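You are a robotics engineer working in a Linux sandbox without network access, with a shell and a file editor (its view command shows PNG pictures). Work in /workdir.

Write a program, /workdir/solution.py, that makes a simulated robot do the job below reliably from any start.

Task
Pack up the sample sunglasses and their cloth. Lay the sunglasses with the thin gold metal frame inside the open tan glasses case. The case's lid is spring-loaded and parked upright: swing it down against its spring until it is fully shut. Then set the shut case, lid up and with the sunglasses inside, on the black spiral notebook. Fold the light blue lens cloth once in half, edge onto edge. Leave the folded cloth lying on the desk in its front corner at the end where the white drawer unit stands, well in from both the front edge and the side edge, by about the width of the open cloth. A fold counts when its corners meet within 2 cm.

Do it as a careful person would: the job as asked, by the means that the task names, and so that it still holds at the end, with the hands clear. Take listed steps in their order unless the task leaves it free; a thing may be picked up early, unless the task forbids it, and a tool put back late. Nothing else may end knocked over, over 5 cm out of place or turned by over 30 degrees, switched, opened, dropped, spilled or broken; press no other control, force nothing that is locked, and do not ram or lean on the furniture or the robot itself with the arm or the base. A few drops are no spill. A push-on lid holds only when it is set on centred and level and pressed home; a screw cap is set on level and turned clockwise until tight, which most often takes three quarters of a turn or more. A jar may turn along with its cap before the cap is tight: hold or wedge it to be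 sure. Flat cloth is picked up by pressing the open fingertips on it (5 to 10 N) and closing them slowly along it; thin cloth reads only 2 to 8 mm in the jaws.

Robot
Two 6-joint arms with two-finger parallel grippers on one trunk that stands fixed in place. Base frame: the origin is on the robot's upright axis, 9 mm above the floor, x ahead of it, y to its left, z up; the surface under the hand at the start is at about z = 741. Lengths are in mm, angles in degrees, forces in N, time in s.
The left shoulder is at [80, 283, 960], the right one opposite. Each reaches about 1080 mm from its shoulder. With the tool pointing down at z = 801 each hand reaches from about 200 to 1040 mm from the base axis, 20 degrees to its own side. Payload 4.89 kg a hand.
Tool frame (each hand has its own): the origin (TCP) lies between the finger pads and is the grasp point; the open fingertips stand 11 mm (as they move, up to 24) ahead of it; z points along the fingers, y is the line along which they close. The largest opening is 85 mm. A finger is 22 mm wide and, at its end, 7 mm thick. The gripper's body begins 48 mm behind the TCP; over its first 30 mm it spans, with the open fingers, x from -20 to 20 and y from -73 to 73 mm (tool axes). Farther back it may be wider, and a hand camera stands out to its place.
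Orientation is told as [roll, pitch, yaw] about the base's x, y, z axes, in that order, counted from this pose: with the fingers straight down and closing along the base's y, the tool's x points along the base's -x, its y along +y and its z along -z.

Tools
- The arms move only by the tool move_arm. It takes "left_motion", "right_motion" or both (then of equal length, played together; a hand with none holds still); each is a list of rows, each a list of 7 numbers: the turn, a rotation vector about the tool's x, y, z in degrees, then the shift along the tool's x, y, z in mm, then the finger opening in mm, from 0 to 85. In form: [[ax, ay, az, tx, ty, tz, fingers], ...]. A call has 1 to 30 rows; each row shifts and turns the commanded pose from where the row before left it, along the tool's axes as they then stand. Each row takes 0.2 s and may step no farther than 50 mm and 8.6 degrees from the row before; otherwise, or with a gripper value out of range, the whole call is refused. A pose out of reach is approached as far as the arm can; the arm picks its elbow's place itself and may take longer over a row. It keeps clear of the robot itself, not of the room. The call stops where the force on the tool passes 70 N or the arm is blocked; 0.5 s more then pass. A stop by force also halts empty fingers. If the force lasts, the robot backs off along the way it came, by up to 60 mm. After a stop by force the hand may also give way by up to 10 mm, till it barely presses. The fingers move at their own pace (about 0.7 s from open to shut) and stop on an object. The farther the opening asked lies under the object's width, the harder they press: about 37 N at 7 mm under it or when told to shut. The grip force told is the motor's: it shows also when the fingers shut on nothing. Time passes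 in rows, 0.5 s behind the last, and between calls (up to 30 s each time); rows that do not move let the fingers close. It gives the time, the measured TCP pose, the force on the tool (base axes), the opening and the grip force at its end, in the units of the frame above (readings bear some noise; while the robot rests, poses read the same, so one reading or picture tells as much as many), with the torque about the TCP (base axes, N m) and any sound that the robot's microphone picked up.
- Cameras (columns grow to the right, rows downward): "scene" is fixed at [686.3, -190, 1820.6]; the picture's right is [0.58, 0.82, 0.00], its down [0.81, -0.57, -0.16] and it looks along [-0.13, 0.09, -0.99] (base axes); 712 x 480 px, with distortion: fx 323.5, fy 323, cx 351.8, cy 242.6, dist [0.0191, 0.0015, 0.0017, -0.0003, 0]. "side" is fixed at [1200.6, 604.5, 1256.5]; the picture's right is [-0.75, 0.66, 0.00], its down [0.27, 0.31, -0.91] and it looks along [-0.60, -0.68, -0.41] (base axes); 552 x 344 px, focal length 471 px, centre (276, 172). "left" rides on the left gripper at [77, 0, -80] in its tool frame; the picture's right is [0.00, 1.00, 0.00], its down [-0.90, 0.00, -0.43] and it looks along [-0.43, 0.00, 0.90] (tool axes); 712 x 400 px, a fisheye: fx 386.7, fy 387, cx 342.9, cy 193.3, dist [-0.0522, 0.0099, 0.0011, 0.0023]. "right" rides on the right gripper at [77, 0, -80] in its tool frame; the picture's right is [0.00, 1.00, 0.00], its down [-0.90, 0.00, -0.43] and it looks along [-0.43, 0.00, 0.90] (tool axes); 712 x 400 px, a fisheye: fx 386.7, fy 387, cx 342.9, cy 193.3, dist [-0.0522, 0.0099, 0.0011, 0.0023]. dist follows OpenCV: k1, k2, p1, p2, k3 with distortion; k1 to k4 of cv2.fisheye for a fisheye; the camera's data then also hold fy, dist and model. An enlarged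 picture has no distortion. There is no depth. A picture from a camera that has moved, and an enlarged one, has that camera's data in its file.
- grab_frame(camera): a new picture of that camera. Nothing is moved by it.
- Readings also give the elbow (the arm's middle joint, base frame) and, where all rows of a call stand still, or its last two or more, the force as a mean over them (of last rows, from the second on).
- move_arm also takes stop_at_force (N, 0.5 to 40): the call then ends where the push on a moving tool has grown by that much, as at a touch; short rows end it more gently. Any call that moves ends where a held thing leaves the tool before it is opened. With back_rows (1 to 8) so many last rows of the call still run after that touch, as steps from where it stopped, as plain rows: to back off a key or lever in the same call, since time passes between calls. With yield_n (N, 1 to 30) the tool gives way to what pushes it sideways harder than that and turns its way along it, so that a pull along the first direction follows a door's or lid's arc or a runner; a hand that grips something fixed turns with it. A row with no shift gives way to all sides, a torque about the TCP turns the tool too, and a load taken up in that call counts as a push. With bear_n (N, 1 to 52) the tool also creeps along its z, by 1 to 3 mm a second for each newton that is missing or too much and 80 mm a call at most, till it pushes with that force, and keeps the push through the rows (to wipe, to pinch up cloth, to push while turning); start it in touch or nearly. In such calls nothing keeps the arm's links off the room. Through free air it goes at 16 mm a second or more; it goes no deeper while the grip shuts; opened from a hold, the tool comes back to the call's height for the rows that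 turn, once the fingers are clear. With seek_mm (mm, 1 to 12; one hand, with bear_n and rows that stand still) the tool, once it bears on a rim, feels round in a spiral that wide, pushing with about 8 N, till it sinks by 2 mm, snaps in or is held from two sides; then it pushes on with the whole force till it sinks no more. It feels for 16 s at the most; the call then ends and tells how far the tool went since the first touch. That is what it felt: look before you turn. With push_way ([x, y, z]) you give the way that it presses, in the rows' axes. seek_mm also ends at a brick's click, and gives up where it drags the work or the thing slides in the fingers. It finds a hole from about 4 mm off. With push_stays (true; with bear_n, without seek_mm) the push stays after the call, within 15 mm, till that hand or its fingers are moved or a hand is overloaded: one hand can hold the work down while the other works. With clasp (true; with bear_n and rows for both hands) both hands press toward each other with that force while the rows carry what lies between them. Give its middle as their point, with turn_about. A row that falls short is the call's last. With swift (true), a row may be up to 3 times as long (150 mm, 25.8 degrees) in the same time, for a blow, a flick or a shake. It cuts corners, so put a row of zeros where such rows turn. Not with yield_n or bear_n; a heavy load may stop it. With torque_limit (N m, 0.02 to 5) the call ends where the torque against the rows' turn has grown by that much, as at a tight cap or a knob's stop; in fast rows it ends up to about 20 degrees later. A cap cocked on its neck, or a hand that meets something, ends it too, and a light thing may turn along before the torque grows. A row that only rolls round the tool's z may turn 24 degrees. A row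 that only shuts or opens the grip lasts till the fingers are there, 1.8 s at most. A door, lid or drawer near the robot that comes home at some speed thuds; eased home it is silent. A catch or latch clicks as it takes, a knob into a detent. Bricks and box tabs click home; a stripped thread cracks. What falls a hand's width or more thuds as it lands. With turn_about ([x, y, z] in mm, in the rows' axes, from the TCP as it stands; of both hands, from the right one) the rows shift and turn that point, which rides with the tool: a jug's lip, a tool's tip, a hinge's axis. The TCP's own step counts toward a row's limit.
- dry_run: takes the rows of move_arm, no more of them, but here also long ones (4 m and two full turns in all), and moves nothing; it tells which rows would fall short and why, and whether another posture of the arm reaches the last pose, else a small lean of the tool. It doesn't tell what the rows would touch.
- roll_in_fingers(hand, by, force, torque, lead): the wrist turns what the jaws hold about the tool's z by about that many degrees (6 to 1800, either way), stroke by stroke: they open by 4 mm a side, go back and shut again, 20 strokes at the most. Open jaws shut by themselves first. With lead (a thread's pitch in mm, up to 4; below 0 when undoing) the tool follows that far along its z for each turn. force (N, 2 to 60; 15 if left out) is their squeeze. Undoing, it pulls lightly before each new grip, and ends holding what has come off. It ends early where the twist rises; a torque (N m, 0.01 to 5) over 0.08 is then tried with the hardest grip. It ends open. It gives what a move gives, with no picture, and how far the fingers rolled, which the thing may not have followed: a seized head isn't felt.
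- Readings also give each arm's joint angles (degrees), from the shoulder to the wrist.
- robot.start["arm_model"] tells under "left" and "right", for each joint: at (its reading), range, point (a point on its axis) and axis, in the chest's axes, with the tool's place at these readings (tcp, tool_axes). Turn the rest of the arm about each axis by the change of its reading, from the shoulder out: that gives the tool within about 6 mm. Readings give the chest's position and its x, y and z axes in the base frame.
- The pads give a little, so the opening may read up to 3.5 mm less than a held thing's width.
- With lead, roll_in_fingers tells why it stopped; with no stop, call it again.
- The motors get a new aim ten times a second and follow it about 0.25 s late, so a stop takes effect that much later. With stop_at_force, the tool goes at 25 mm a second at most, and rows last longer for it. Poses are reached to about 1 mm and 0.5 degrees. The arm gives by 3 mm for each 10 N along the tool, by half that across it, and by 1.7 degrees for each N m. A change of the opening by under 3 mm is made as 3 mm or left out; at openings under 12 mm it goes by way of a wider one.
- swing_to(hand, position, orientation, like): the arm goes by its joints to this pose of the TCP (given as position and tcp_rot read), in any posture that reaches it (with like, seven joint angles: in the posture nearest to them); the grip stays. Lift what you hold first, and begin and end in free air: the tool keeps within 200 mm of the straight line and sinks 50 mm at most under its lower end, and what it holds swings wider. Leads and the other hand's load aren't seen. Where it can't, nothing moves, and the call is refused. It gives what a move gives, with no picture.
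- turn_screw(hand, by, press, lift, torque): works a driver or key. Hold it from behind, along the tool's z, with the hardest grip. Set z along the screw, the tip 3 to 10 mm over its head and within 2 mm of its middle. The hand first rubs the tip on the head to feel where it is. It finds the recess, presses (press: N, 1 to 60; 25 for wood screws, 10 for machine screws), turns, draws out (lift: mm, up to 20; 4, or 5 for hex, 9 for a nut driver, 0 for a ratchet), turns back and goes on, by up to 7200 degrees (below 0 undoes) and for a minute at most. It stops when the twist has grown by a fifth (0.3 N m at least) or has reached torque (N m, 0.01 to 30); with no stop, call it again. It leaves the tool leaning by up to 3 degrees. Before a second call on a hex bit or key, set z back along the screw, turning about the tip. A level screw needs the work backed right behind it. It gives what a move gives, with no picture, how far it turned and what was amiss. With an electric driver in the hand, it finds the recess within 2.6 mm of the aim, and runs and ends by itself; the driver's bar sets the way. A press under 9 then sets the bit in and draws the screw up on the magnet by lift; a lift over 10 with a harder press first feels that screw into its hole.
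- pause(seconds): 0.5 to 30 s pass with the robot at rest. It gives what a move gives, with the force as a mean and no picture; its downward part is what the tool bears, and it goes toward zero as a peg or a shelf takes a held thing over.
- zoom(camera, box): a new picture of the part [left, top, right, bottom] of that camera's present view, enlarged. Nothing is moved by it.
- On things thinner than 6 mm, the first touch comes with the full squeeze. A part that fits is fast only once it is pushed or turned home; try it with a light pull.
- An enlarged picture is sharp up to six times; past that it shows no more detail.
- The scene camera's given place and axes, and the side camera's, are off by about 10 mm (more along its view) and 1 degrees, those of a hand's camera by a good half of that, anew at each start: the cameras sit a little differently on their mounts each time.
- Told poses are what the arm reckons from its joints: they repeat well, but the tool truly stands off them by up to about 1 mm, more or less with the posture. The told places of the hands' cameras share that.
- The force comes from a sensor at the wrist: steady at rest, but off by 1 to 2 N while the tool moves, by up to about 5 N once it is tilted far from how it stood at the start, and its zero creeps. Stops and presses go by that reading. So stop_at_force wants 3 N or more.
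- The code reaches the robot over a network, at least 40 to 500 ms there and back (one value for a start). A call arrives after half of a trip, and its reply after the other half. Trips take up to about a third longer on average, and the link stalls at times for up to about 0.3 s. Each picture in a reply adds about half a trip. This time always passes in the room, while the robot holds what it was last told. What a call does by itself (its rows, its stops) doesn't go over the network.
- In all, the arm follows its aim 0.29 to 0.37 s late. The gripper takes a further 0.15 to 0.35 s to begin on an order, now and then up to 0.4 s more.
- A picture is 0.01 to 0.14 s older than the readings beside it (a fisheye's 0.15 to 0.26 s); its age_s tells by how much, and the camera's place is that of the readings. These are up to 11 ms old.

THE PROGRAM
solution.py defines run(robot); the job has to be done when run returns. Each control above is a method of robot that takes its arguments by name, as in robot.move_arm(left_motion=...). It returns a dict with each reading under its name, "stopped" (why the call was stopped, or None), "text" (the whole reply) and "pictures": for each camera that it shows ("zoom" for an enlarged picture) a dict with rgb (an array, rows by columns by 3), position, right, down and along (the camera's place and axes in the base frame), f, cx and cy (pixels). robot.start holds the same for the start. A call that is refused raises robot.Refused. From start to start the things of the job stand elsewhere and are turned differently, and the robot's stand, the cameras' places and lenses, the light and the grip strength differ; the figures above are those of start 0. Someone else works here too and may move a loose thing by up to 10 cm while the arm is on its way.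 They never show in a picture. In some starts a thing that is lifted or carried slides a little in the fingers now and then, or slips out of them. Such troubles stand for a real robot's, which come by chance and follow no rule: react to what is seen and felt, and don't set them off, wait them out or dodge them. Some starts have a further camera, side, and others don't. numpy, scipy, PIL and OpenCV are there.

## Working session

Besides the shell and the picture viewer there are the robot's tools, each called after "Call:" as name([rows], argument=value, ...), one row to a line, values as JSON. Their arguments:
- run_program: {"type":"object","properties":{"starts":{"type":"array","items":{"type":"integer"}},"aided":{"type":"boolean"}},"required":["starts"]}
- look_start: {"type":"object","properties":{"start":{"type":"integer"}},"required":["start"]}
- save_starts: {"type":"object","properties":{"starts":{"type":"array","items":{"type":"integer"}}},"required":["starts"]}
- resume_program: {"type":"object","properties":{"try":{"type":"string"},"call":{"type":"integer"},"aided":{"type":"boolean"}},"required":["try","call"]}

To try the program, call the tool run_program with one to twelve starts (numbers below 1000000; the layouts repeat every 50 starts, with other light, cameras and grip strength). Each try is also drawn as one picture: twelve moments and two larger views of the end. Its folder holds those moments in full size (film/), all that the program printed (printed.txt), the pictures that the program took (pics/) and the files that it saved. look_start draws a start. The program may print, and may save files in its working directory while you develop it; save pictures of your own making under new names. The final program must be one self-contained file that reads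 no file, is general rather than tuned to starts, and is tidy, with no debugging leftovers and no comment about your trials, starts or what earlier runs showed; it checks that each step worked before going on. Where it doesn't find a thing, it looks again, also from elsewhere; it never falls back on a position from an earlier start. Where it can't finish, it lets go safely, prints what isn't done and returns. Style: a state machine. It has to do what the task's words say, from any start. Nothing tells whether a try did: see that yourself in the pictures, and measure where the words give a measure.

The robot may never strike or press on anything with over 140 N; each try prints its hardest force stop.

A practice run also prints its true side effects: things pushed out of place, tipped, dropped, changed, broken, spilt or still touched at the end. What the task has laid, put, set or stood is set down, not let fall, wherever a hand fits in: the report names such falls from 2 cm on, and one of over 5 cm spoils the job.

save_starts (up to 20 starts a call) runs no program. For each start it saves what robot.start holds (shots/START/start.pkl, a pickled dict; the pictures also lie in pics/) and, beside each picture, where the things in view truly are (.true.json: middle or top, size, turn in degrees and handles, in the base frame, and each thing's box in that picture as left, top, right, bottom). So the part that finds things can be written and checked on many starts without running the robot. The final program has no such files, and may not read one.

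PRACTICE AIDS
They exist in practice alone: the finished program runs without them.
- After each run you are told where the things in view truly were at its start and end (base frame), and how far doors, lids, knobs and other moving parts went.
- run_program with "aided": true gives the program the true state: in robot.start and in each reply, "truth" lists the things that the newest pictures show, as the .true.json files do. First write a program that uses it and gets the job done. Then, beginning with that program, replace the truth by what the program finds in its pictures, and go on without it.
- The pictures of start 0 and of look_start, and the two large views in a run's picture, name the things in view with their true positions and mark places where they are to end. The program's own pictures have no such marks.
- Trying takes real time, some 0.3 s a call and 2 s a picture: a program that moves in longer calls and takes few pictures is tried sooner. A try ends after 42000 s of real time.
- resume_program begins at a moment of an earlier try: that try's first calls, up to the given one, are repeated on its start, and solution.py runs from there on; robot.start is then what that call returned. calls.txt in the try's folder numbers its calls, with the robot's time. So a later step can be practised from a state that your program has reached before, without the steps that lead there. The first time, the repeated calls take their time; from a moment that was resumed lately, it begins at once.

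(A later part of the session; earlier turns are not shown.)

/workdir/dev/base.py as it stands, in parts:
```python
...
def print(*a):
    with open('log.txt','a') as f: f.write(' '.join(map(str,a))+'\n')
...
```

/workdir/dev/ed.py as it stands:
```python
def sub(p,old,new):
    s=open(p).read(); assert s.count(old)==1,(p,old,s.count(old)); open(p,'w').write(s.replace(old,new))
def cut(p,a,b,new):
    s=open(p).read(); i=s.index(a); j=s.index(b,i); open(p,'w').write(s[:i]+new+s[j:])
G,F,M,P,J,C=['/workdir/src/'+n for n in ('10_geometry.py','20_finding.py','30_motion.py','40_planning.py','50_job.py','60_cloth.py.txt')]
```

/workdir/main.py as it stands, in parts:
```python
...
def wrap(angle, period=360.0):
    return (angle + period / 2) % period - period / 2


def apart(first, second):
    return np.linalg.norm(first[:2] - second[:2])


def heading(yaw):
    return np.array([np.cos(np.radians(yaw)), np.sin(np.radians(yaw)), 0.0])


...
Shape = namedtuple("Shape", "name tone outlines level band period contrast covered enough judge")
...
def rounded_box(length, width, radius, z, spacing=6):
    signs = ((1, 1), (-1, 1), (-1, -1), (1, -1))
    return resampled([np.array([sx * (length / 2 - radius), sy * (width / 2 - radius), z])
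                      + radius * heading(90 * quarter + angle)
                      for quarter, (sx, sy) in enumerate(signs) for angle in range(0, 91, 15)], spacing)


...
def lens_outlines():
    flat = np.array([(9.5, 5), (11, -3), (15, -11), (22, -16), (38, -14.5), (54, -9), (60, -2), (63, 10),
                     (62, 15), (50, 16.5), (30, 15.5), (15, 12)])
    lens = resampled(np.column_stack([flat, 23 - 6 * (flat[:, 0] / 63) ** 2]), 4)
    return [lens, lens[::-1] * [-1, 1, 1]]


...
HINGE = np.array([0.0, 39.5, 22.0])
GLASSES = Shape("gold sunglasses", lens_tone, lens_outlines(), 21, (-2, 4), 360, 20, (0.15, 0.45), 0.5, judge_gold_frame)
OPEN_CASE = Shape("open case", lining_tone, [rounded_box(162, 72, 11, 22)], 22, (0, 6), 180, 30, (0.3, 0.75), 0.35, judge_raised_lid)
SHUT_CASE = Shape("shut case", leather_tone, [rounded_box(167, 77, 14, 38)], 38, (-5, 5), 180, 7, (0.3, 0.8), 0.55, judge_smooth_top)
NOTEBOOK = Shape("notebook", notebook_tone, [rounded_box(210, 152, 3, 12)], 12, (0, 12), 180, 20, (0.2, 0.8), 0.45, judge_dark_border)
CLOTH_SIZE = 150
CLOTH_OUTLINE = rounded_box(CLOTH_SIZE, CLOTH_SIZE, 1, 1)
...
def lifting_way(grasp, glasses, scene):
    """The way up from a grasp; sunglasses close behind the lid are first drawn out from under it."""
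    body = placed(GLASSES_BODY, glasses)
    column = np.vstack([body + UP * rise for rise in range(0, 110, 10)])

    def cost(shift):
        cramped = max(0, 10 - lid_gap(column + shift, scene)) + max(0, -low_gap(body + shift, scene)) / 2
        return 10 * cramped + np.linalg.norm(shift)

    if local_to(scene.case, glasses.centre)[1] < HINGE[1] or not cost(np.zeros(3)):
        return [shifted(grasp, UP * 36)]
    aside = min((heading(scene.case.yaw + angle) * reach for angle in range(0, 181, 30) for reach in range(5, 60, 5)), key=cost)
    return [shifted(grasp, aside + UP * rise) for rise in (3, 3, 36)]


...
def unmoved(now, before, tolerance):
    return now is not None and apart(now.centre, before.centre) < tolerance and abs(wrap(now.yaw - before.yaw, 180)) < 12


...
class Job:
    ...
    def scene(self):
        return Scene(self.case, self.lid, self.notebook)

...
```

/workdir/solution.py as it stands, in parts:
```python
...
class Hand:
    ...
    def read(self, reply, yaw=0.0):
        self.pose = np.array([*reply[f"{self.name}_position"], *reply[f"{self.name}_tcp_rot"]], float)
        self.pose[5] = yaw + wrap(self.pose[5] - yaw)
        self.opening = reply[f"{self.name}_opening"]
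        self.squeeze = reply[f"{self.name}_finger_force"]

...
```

```bash
cd /workdir && sed -n 930,1400p solution.py
```

```text
        overview = self.left.look()
        self.glasses, self.case, self.notebook = (find(overview, shape, self.on_desk(middle), 450)
                                                  for shape in (GLASSES, OPEN_CASE, NOTEBOOK))
        self.notebook = self.notebook or self.locate(self.left, NOTEBOOK.name, None, self.find_notebook)[0]
        return self.check_open_case

    # States: the sunglasses

    def check_open_case(self):
        """Looks into the case: are the sunglasses lying wholly inside?"""
        self.case, view = self.locate(self.left, OPEN_CASE.name, self.case, find_open_case)
        self.lid, proof = lid_angle(view, lining_tone(view), self.case)
        if proof < 0.3:
            self.case = None
            return self.check_open_case
        self.done.discard("glasses")
        self.frame = find_gold_frame(view, self.case.centre, 60) if self.hold else None
        if self.frame is None or not lies_in(self.case, self.frame):
            return self.take_glasses
        beyond = (np.abs(local_to(self.case, self.frame.points)[:, :2]) - CASE_OPENING).max()
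        if beyond < min(self.nudges - 3.5, 1.5):
            self.done.add("glasses")
            return self.shut_lid
        self.nudges += 1
        if abs(wrap(self.frame.yaw - self.case.yaw, 180)) > 30 or self.nudges % 5 == 0:
            return self.take_glasses
        return self.nudge_glasses if overhang(self.frame, self.case)[0] > 3 else self.centre_glasses

    def drag_glasses(self, point, yaw, shift, spin=0):
        """Rests the fingertips on the sunglasses and draws them along."""
        hand = self.left
        self.travel(hand, fingertips_on(point + UP * 62, yaw), NUDGE_OPENING)
        if hand.feel(fingertips_on(point + UP * 12, yaw)):
            hand.move(hand.pose, hand.pose, hand.pose + [*shift, 0, 0, spin], step=2, bear_n=2)
        return self.check_open_case

    def centre_glasses(self):
        """Draws the sunglasses in the case clear of its walls, where the lid would pinch them."""
        point = placed(np.minimum(local_to(self.case, self.frame.centre), (60, 15, 0)), self.case)
        return self.drag_glasses(point, facing_lid(self.case), self.case.centre - self.frame.centre,
                                 wrap(self.case.yaw - self.frame.yaw, 180))

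    def draw_glasses_off_case(self):
        """Draws sunglasses that lean on the case out onto the desk, where the jaws get round them."""
        leaning, shift = self.glasses, 45 * way_off_case(self.glasses, self.case)
        self.glasses, self.tried_ends = leaning._replace(centre=leaning.centre + shift), []
        return self.drag_glasses(leaning.centre, dragging_yaw(leaning, self.scene()), shift)

    def nudge_glasses(self):
        """Eases the part of the sunglasses that rests on the rim into the case."""
        hand = self.left
        ways = (nudging_way(self.frame, self.case, lean) for lean in (35, 24))
        way = next((way for way in ways if hand.reaches(*way)), None)
        if way is None:
            return self.take_glasses
        self.travel(hand, way[0], NUDGE_OPENING)
        hand.feel(*way[1:], force=4, step=3)
        return self.check_open_case

    def find_glasses(self, view, near, reach):
        """The sunglasses by their lenses; near where they left the fingers, also by their frame alone."""
        spot = find(view, GLASSES, near, reach)
        if spot is None and self.hold:
            frame = find_gold_frame(view, self.on_desk(self.glasses.centre), 100)
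            return frame and Spot(frame.centre, frame.yaw, 0)
        return spot

    def carrying_way(self, start, laying, grasp):
        load = into_tool(grasp, placed(GLASSES_BODY, self.glasses))
        ways = carrying_ways(start, backed(laying, 36), load, self.scene())
        return next((way for way in ways if self.left.reaches(*way)), None)

    def choose_hold(self):
        for hold in glasses_holds(self.glasses, self.scene(), self.tried_ends):
            grasp = glasses_grasp(self.glasses, hold)
            laying = laying_pose(grasp, self.glasses, hold, self.case)
            if (self.left.reaches(*approach(backed(grasp, -8), 125)) and self.left.reaches(*approach(laying, 125))
                    and self.carrying_way(lifting_way(grasp, self.glasses, self.scene())[-1], laying, grasp)):
                return hold
        raise Stuck("the sunglasses are out of reach")

    def take_glasses(self):
        hand = self.left
        self.glasses, _ = self.locate(hand, GLASSES.name, self.glasses, self.find_glasses)
        self.hold = self.choose_hold()
        grasp = glasses_grasp(self.glasses, self.hold)
        leaning = not lies_in(self.case, self.glasses) and above_walls(grasp, self.case)[2] > grasp[2] + 4
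        if leaning and self.tried_ends and dragging_yaw(self.glasses, self.scene()) is not None:
            return self.draw_glasses_off_case
        for stage in (0, 1):
            above = approach(glasses_grasp(self.glasses, self.hold), 125)[stage]
            if stage == 0:
                self.travel(hand, above, GLASSES_OPENING)
            elif hand.feel(at_height(above, hand.pose[2]), above, above, force=6, step=10):
                return self.check_open_case
            if self.glasses.score:
                seen = self.confirmed(find(hand.look(), GLASSES, self.glasses.centre, 40), self.glasses)
                if seen is None:
                    return self.check_open_case
                self.glasses = seen
        grasp = glasses_grasp(self.glasses, self.hold)
        hand.move(backed(grasp, 40), step=10)
        self.tried_ends.append(heading(grasp[5]) * self.hold.lens)
        touched = hand.feel(above_walls(backed(grasp, -12), self.case))
        tip = lowest_tip(hand.pose, GLASSES_OPENING) - self.desk
        if tip > CASE_RIM + 8:
            hand.move(backed(grasp, 40), step=10)
            return self.check_open_case
        if touched and not self.desk_felt and abs(tip) < 6:
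            self.note_desk_height(self.desk + tip)
            grasp, tip = glasses_grasp(self.glasses, self.hold), 0
        hand.move(above_walls(backed(grasp, tip if touched else 0), self.case), step=5)
        hand.grip(42, 42, 32)
        while hand.squeeze < 7 and hand.asked > GLASSES_WIDTH[0] + 4:
            hand.grip(hand.asked - 4)
        self.grasp = hand.pose
        if hand.holds(GLASSES_WIDTH):
            hand.move(*lifting_way(self.grasp, self.glasses, self.scene()), step=8, rest=1)
        if not hand.holds(GLASSES_WIDTH):
            return self.free_left_hand
        self.tried_ends, self.way_back = [], [hand.pose]
        return self.carry_glasses

    def free_left_hand(self):
        """Opens the fingers a little and draws them back from the sunglasses."""
        hand = self.left
        self.glasses = self.glasses._replace(centre=from_tool(hand.pose, into_tool(self.grasp, self.glasses.centre)))
        hand.grip(min(hand.opening + 10, 85))
        hand.move(backed(hand.pose, 35), step=6)
        hand.move(backed(hand.pose, 50), step=20)
        return self.check_open_case

    def track_case(self, view):
        if not sees_into_lid(view, self.case, self.lid):
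            view.hide(placed(swung(LID_BODY, self.lid), self.case))
        lining, normals = map(np.vstack, zip(edges_of(OPEN_CASE), lid_edges(self.lid)))
        return self.confirmed(track(view, lining + RIM_WIDTH / 2 * normals, normals, self.case), self.case)

    def look_past_glasses(self):
        view = self.left.look()
        view.hide(from_tool(view.pose, into_tool(self.grasp, placed(GLASSES_BODY, self.glasses))))
        return view

    def carry_glasses(self):
        """Carries the sunglasses over the case in short legs, checking the case before each and the grip after it."""
        hand = self.left
        way = self.carrying_way(hand.pose, laying_pose(self.grasp, self.glasses, self.hold, self.case), self.grasp)
        if way is None:
            return self.put_glasses_back
        for leg in np.array_split(way, len(way) // 7 + 1):
            if self.track_case(self.look_past_glasses()) is None:
                return self.put_glasses_back
            arrived = hand.move(*leg, rest=1)
            if not hand.holds(GLASSES_WIDTH):
                return self.free_left_hand
            if not arrived:
                return self.carry_glasses
            self.way_back = [*leg[::-1], *self.way_back]
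        return self.lay_glasses

    def put_glasses_back(self):
        """Sets the sunglasses down where they were lifted, which frees the hand to look for the case."""
        hand = self.left
        hand.move(*self.way_back, rest=1)
        if hand.holds(GLASSES_WIDTH):
            hand.feel(at_height(hand.pose, self.desk))
        return self.free_left_hand

    def lay_glasses(self):
        """Takes a last aim at the case and lowers the sunglasses to its floor."""
        hand = self.left
        case = self.track_case(self.look_past_glasses())
        if case is None:
            return self.put_glasses_back
        self.case = case
        laying = laying_pose(self.grasp, self.glasses, self.hold, self.case)
        hand.move(backed(laying, 32), step=10)
        hand.feel(backed(laying, -8))
        return self.free_left_hand

    # States: the case

    def shut_lid(self):
        """Bears lightly on the lid's top edge, so that the case stays put, and draws it over until it falls shut."""
        hand = self.left

        def on_lid(angle):
            return pose_with(lid_contact(self.case, angle), (0, 0, facing_lid(self.case)), UP * tip_ahead(LID_OPENING))

        self.travel(hand, shifted(on_lid(self.lid), UP * 30), LID_OPENING)
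        case = self.track_case(hand.look())
        if case is None:
            return self.check_open_case
        self.case = case
        hand.move(shifted(on_lid(self.lid), UP * 14), step=10)
        if not hand.feel(shifted(on_lid(self.lid), -UP * 8)):
            return self.check_open_case
        hand.heard_click = False
        offset = UP * (hand.pose - on_lid(self.lid))[2]
        arc = [shifted(on_lid(angle), offset) for angle in [self.lid] * 2 + list(np.linspace(self.lid, 40, 26))]
        hand.move(*arc, bear_n=5)
        rest_of_way = [at_height(pose, min(pose[2], hand.pose[2])) for pose in map(on_lid, (32, 24, 16))]
        if hand.feel(*rest_of_way, at_height(on_lid(16), on_lid(0)[2] - 9), force=8, step=3):
            return self.press_lid_home
        return self.check_shut_case if hand.heard_click else self.check_open_case

    def press_lid_home(self):
        """Presses on the lowered lid, harder each time, until its catch has taken."""
        hand = self.left
        for force in (0, 16, 24, 32):
            if force:
                hand.move(hand.pose, rest=8, bear_n=force)
            hand.move(shifted(hand.pose, UP * (8 + force / 2)), step=4)
            hand.feel(shifted(hand.pose, -UP * 40))
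            gap = lowest_tip(hand.pose, LID_OPENING) - self.desk - LATCHED_TOP
            if gap > 9:
                break
            if hand.heard_click or (self.desk_felt and gap < 1):
                return self.check_shut_case
        raise Stuck("the lid does not go home")

    def find_shut_case(self, view, near, reach):
        """The shut case, on the desk or on the notebook."""
        def merit(spot):
            return spot.score - abs(spot.centre[2] - self.desk - rise_on(self.notebook, spot)) / NOTEBOOK_TOP

        spots = (find(view, SHUT_CASE, near + UP * NOTEBOOK_TOP * share, reach) for share in (0, 0.5, 1))
        return max(filter(None, spots), key=merit, default=None)

    def find_notebook(self, view, near, reach):
        """The notebook, also with the shut case on it."""
        case = find(view, SHUT_CASE, near + UP * NOTEBOOK_TOP, reach)
        if case:
            view.hide(placed(CASE_BODY, case))
        return find(view, NOTEBOOK, near, reach)

    def check_shut_case(self):
        """Looks at the notebook and the shut case: does the one stand wholly on the other?"""
        self.done.add("lid")
        self.notebook, _ = self.locate(self.left, NOTEBOOK.name, self.notebook, self.find_notebook)
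        self.case, _ = self.locate(self.left, SHUT_CASE.name, self.case, self.find_shut_case)
        foot = local_to(self.notebook, placed(SHUT_CASE.outlines[0], self.case))
        if (np.abs(foot[:, :2]) < (110, 82)).all():
            self.done.add("case")
            self.park(self.left)
            return None if "cloth" in self.done else self.find_corner
        self.done.discard("case")
        return self.take_case

    def take_case(self):
        hand = self.left
        yaw = wrap(self.case.yaw, 180)
        leans = [(roll, pitch, yaw) for roll in (0, 6, -6) for pitch in (0, 12, 24, -12)]
        angles = next((lean for lean in leans if hand.reaches(*approach(case_grasp(self.case, lean), 130))), None)
        if angles is None:
            raise Stuck("the case is out of reach")
        self.travel(self.right, eye_pose(self.notebook.centre, 500, 90, 42))
        self.travel(hand, backed(case_grasp(self.case, angles), 140))
        for height in (55, 40):
            seen = self.confirmed(find(hand.look(), SHUT_CASE, self.case.centre, 30), self.case)
            if seen is None:
                return self.check_shut_case
            self.case = seen
            hand.move(backed(case_grasp(self.case, angles), height), step=20, rest=1)
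        self.grasp = case_grasp(self.case, angles)
        if hand.feel(self.grasp, force=5, step=3) and not hand.is_at(self.grasp):
            return self.check_shut_case
        hand.grip(81, 68)
        if hand.holds(CASE_WIDTH):
            hand.move(at_height(hand.pose, self.desk + CASE_GRIPPED_AT + CASE_LIFT), step=8, rest=1)
        return self.set_case if hand.holds(CASE_WIDTH) else self.release_case

    def follow_notebook(self):
        """Has the right hand's camera look past the carried case; True if that shows the notebook at a new place."""
        view = self.right.look()
        view.hide(from_tool(self.left.pose, into_tool(self.grasp, placed(CASE_BODY, self.case))))
        view.hide(from_tool(self.left.pose, hand_body(self.left.opening)))
        seen = find(view, NOTEBOOK._replace(enough=0.35), self.notebook.centre, 130)
        moved = seen is not None and self.confirmed(seen, self.notebook) is None
        self.notebook = seen if moved else self.notebook
        return moved

    def set_case(self):
        """Carries the case over the notebook, checking that before and after the way, and lowers it."""
        hand = self.left
        self.follow_notebook()
        for _ in range(3):
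            over = self.notebook.centre + UP * (CASE_GRIPPED_AT + CASE_LIFT)
            yaws = sorted((wrap(self.notebook.yaw), wrap(self.notebook.yaw + 180)), key=lambda yaw: abs(yaw - 15))
            goals = [pose_with(over, (0, self.grasp[4], yaw)) for yaw in yaws]
            hand.move(next((goal for goal in goals if hand.reaches(goal)), goals[0]), step=20, rest=1)
            if not hand.holds(CASE_WIDTH):
                return self.release_case
            if not self.follow_notebook():
                break
        hand.feel(shifted(hand.pose, -UP * (CASE_LIFT + 6)), force=6)
        return self.release_case

    def release_case(self):
        hand = self.left
        self.case = self.case._replace(centre=hand.pose[:3])
        hand.grip(85)
        hand.move(backed(hand.pose, 45), step=8)
        return self.check_shut_case


    # States: the cloth

    def find_corner(self):
        """Finds the desk's corner, and from it the place for the folded cloth."""
        for place in LOOKOUTS["right"]:
            view = self.view_of(self.right, self.on_desk(place) - [30, 60, 0], 500)
            corner = find_desk_corner(view, self.desk)
            if corner:
                self.cloth_place = placed(np.array([CLOTH_INSET, CLOTH_INSET, 0]), corner)
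                self.cloth = find_cloth(view, self.cloth_place, 250)
                return self.check_cloth
        raise Stuck("no picture shows the desk's corner")

    def check_cloth(self):
        """Looks at the cloth from above: is it in its place, and does its one edge lie on the other?"""
        self.cloth, view = self.locate(self.right, "lens cloth", self.cloth, find_cloth)
        if apart(self.cloth.centre, self.cloth_place) > 55:
            return self.slide_cloth
        if self.cloth.size[0] > CLOTH_SIZE - 20:
            return self.pinch_cloth
        if self.cloth.size[0] < CLOTH_SIZE / 2 - 8 or len(self.cloth.points) < 0.78 * self.cloth.size.prod():
            raise Stuck("the cloth is rumpled")
        self.fold_gap = fold_gap(view, self.cloth)
        if abs(self.fold_gap) < 17:
            return self.check_corners
        if self.fold_pulls == 2:
            raise Stuck(f"the cloth's corners stay {abs(self.fold_gap):.0f} mm apart")
        return self.even_out_fold

    def press_on_cloth(self, x, y):
        """Sets the open fingertips on the cloth, either side of a point of it."""
        touch = pose_with(placed(np.array([x, y, 0]), self.cloth), (0, 0, self.cloth.yaw), UP * tip_ahead(85))
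        self.travel(self.right, shifted(touch, UP * 50))
        self.right.feel(shifted(touch, -UP * 10))

    def slide_cloth(self):
        hand = self.right
        self.press_on_cloth(0, 0)
        if lowest_tip(hand.pose, 85) < self.desk + 8:
            hand.move(hand.pose, hand.pose, shifted(hand.pose, self.cloth_place - self.cloth.centre), step=5, bear_n=5)
        return self.check_cloth

    def pinch_cloth(self):
        """Pinches up the middle of the open cloth's near edge."""
        hand, cloth = self.right, self.cloth
        inset = PINCH_DEPTH + min(2 * self.missed_pinches, 6) - PINCH_OPENING / 2
        self.travel(hand, over_cloth(cloth, inset - cloth.size[0] / 2, 45), PINCH_OPENING)
        if not self.edge_curled:
            spot = Spot(cloth.centre, cloth.yaw, 1)
            seen = self.confirmed(track(hand.look(), CLOTH_OUTLINE, outward(CLOTH_OUTLINE), spot), spot)
            if seen is None:
                return self.check_cloth
            self.cloth = cloth = cloth._replace(centre=seen.centre, yaw=seen.yaw, size=(CLOTH_SIZE, CLOTH_SIZE))
        x = cloth.size[0] / 2 - CLOTH_SIZE + inset
        hand.move(over_cloth(cloth, x, 12), step=12)
        hand.feel(over_cloth(cloth, x, -10))
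        hand.grip(PINCH_OPENING, PINCH_OPENING, 21, 17, 13, 0, 0, bear_n=7)
        hand.move(over_cloth(cloth, x, 6), step=6)
        if hand.opening < CLOTH_THICKNESS:
            self.missed_pinches += 1
            return self.release_cloth
        return self.fold_cloth

    def fold_cloth(self):
        """Draws the pinched cloth out flat and lays the pinched edge on the far one."""
        hand, cloth = self.right, self.cloth
        start = min(local_to(cloth, self.cloth_place)[0] - 0.67 * CLOTH_SIZE, local_to(cloth, hand.pose[:3])[0])
        if hand.move(over_cloth(cloth, start, 6), step=6):
            hand.move(*folding_arc(cloth, start, FOLD_SPAN - 10 * self.edge_curled))
        self.edge_curled = True
        return self.release_cloth

    def even_out_fold(self):
        """Takes the upper layer's edge, just clear of the lower layer, and moves it by what the fold is off."""
        hand, cloth = self.right, self.cloth
        x = cloth.size[0] / 2 - max(self.fold_gap, 0) - PINCH_DEPTH
        self.travel(hand, over_cloth(cloth, x, 25), PINCH_OPENING)
        hand.feel(over_cloth(cloth, x, -10))
        hand.move(shifted(hand.pose, UP))
        hand.grip(17, 0)
        hand.move(over_cloth(cloth, x, 8), step=6)
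        if hand.opening > CLOTH_THICKNESS:
            hand.move(*folding_arc(cloth, x, self.fold_gap + 5)[7:], step=8)
        self.fold_pulls += 1
        self.release_cloth()
        return self.press_crease

    def press_crease(self):
        self.cloth, _ = self.locate(self.right, "lens cloth", self.cloth, find_cloth)
        self.press_on_cloth(12 - self.cloth.size[0] / 2, 0)
        return self.check_cloth

    def release_cloth(self):
        self.right.grip(14)
        self.right.move(backed(self.right.pose, 40), step=8)
        return self.check_cloth

    def check_corners(self):
        """Looks across the folded cloth at a slant, and presses down a corner that stands up."""
        view = self.view_of(self.right, self.cloth.centre, 300, self.cloth.yaw, 50)
        seen = find_cloth(view, self.cloth.centre, 60)
        if seen is None:
            return self.check_cloth
        x, y, _ = local_to(self.cloth, seen.points).T
        edge = self.cloth.size[0] / 2
        for side in (-1, 1):
            if ((x > edge + 10) & (side * y > 55)).any():
                self.press_on_cloth(edge, 20 * side)
                return self.check_cloth
        self.done.add("cloth")
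        self.park(self.right)
        return self.check_shut_case

    def let_go(self):
        """Sets down whatever a hand still holds and takes both hands clear."""
        for hand in (self.left, self.right):
            if hand.holds((CLOTH_THICKNESS, CASE_WIDTH[1])):
                hand.feel(at_height(hand.pose, self.desk), force=4, step=4)
                hand.grip(min(85, hand.opening + 12))
            hand.move(at_height(hand.pose, max(hand.pose[2], self.desk + 200)), step=15)


def run(robot):
    job = Job(robot)
    try:
        job.run()
    except (Stuck, robot.Refused) as reason:
        undone = "; ".join(words for step, words in STEPS.items() if step not in job.done)
        print(f"Stopped because {reason}. Not done: {undone or 'the last check'}.")
        job.let_go()
```

```bash
cd /workdir && cat dev/build.sh && head -5 src/60_cloth.py.txt | cat -A | head -5 && tail -3 src/50_job.py | cat -A && python3 - <<'E'
import ast,re,collections
s=open('solution.py').read()
t=ast.parse(s)
names=collections.Counter(re.findall(r'[A-Za-z_]\w*',s))
for n in ast.walk(t):
    if isinstance(n,(ast.FunctionDef,ast.ClassDef)) and names[n.name]<2: print('unused def',n.name)
    if isinstance(n,ast.Name) and isinstance(n.ctx,ast.Store) and names[n.id]<2: print('unused name',n.id,n.lineno)
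    if isinstance(n,ast.alias) and names[(n.asname or n.name).split('.')[-1]]<2: print('unused import',n.name)
st=collections.Counter();ld=collections.Counter()
for n in ast.walk(t):
    if isinstance(n,ast.Attribute):
        (st if isinstance(n.ctx,ast.Store) else ld)[n.attr]+=1
print([a for a in st if not ld[a]])
for f in ast.walk(t):
    if isinstance(f,ast.FunctionDef):
        loads={n.id for n in ast.walk(f) if isinstance(n,ast.Name) and isinstance(n.ctx,ast.Load)}
        stores={n.id for n in ast.walk(f) if isinstance(n,ast.Name) and isinstance(n.ctx,ast.Store)}|{a.arg for a in f.args.args}
        u=stores-loads-{'_','self'}
        if u: print(f.name,u)
print(max(len(l) for l in s.splitlines()), sum(len(l)>120 for l in s.splitlines()))
E
python3 -m pyflakes solution.py 2>&1 | head; awk 'length>120{print FILENAME":"FNR": "length}' src/*
```

```text
cd /workdir
python3 - <<'PY'
import glob
fs=sorted(glob.glob('src/*'))
s=''
for f in fs:
    t=open(f).read()
    s+= t if (not s or f.endswith('.txt')) else ('\n' if s.rstrip().endswith('"""') and len(s)<3000 else '\n\n')+t
open('main.py','w').write(s)
PY
cat main.py "$@" > solution.py; python3 -m py_compile solution.py
$
    # States: the cloth$
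$
    def find_corner(self):$
        """Finds the desk's corner, and from it the place for the folded cloth."""$
        hand.move(backed(hand.pose, 45), step=8)$
        return self.check_shut_case$
$
[]
134 6
python3.13: No module named pyflakes
src/20_finding.py:256: 121
src/20_finding.py:257: 133
src/20_finding.py:258: 133
src/20_finding.py:259: 134
src/40_planning.py:114: 128
src/50_job.py:11: 121
```

```bash
cd /workdir && cp main.py dev/main_before_tidy.py && python3 - <<'E'
exec(open('dev/ed.py').read())
t=open(J).read().rstrip('\n')+'\n'; open(J,'w').write(t)
sub(F,'''GLASSES = Shape("gold sunglasses", lens_tone, lens_outlines(), 21, (-2, 4), 360, 20, (0.15, 0.45), 0.5, judge_gold_frame)
OPEN_CASE = Shape("open case", lining_tone, [rounded_box(162, 72, 11, 22)], 22, (0, 6), 180, 30, (0.3, 0.75), 0.35, judge_raised_lid)
SHUT_CASE = Shape("shut case", leather_tone, [rounded_box(167, 77, 14, 38)], 38, (-5, 5), 180, 7, (0.3, 0.8), 0.55, judge_smooth_top)
NOTEBOOK = Shape("notebook", notebook_tone, [rounded_box(210, 152, 3, 12)], 12, (0, 12), 180, 20, (0.2, 0.8), 0.45, judge_dark_border)
''','''GLASSES = Shape("gold sunglasses", lens_tone, lens_outlines(), level=21, band=(-2, 4), period=360,
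                contrast=20, covered=(0.15, 0.45), enough=0.5, judge=judge_gold_frame)
OPEN_CASE = Shape("open case", lining_tone, [rounded_box(162, 72, 11, 22)], level=22, band=(0, 6), period=180,
                  contrast=30, covered=(0.3, 0.75), enough=0.35, judge=judge_raised_lid)
SHUT_CASE = Shape("shut case", leather_tone, [rounded_box(167, 77, 14, 38)], level=38, band=(-5, 5), period=180,
                  contrast=7, covered=(0.3, 0.8), enough=0.55, judge=judge_smooth_top)
NOTEBOOK = Shape("notebook", notebook_tone, [rounded_box(210, 152, 3, 12)], level=12, band=(0, 12), period=180,
                 contrast=20, covered=(0.2, 0.8), enough=0.45, judge=judge_dark_border)
''')
sub(P,'''    aside = min((heading(scene.case.yaw + angle) * reach for angle in range(0, 181, 30) for reach in range(5, 60, 5)), key=cost)
''','''    ways_out = (heading(scene.case.yaw + angle) for angle in range(0, 181, 30))
    aside = min((way * reach for way in ways_out for reach in range(5, 60, 5)), key=cost)
''')
sub(J,'''    return now is not None and apart(now.centre, before.centre) < tolerance and abs(wrap(now.yaw - before.yaw, 180)) < 12
''','''    return (now is not None and apart(now.centre, before.centre) < tolerance
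            and abs(wrap(now.yaw - before.yaw, 180)) < 12)
''')
E
bash dev/build.sh && diff dev/main_before_tidy.py solution.py; awk 'length>120' solution.py
```

```text
455,458c455,462
< GLASSES = Shape("gold sunglasses", lens_tone, lens_outlines(), 21, (-2, 4), 360, 20, (0.15, 0.45), 0.5, judge_gold_frame)
< OPEN_CASE = Shape("open case", lining_tone, [rounded_box(162, 72, 11, 22)], 22, (0, 6), 180, 30, (0.3, 0.75), 0.35, judge_raised_lid)
< SHUT_CASE = Shape("shut case", leather_tone, [rounded_box(167, 77, 14, 38)], 38, (-5, 5), 180, 7, (0.3, 0.8), 0.55, judge_smooth_top)
< NOTEBOOK = Shape("notebook", notebook_tone, [rounded_box(210, 152, 3, 12)], 12, (0, 12), 180, 20, (0.2, 0.8), 0.45, judge_dark_border)
---
> GLASSES = Shape("gold sunglasses", lens_tone, lens_outlines(), level=21, band=(-2, 4), period=360,
>                 contrast=20, covered=(0.15, 0.45), enough=0.5, judge=judge_gold_frame)
> OPEN_CASE = Shape("open case", lining_tone, [rounded_box(162, 72, 11, 22)], level=22, band=(0, 6), period=180,
>                   contrast=30, covered=(0.3, 0.75), enough=0.35, judge=judge_raised_lid)
> SHUT_CASE = Shape("shut case", leather_tone, [rounded_box(167, 77, 14, 38)], level=38, band=(-5, 5), period=180,
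>                   contrast=7, covered=(0.3, 0.8), enough=0.55, judge=judge_smooth_top)
> NOTEBOOK = Shape("notebook", notebook_tone, [rounded_box(210, 152, 3, 12)], level=12, band=(0, 12), period=180,
>                  contrast=20, covered=(0.2, 0.8), enough=0.45, judge=judge_dark_border)
724c728,729
<     aside = min((heading(scene.case.yaw + angle) * reach for angle in range(0, 181, 30) for reach in range(5, 60, 5)), key=cost)
---
>     ways_out = (heading(scene.case.yaw + angle) for angle in range(0, 181, 30))
>     aside = min((way * reach for way in ways_out for reach in range(5, 60, 5)), key=cost)
821c826,827
<     return now is not None and apart(now.centre, before.centre) < tolerance and abs(wrap(now.yaw - before.yaw, 180)) < 12
---
>     return (now is not None and apart(now.centre, before.centre) < tolerance
>             and abs(wrap(now.yaw - before.yaw, 180)) < 12)
1234d1239
< 
```

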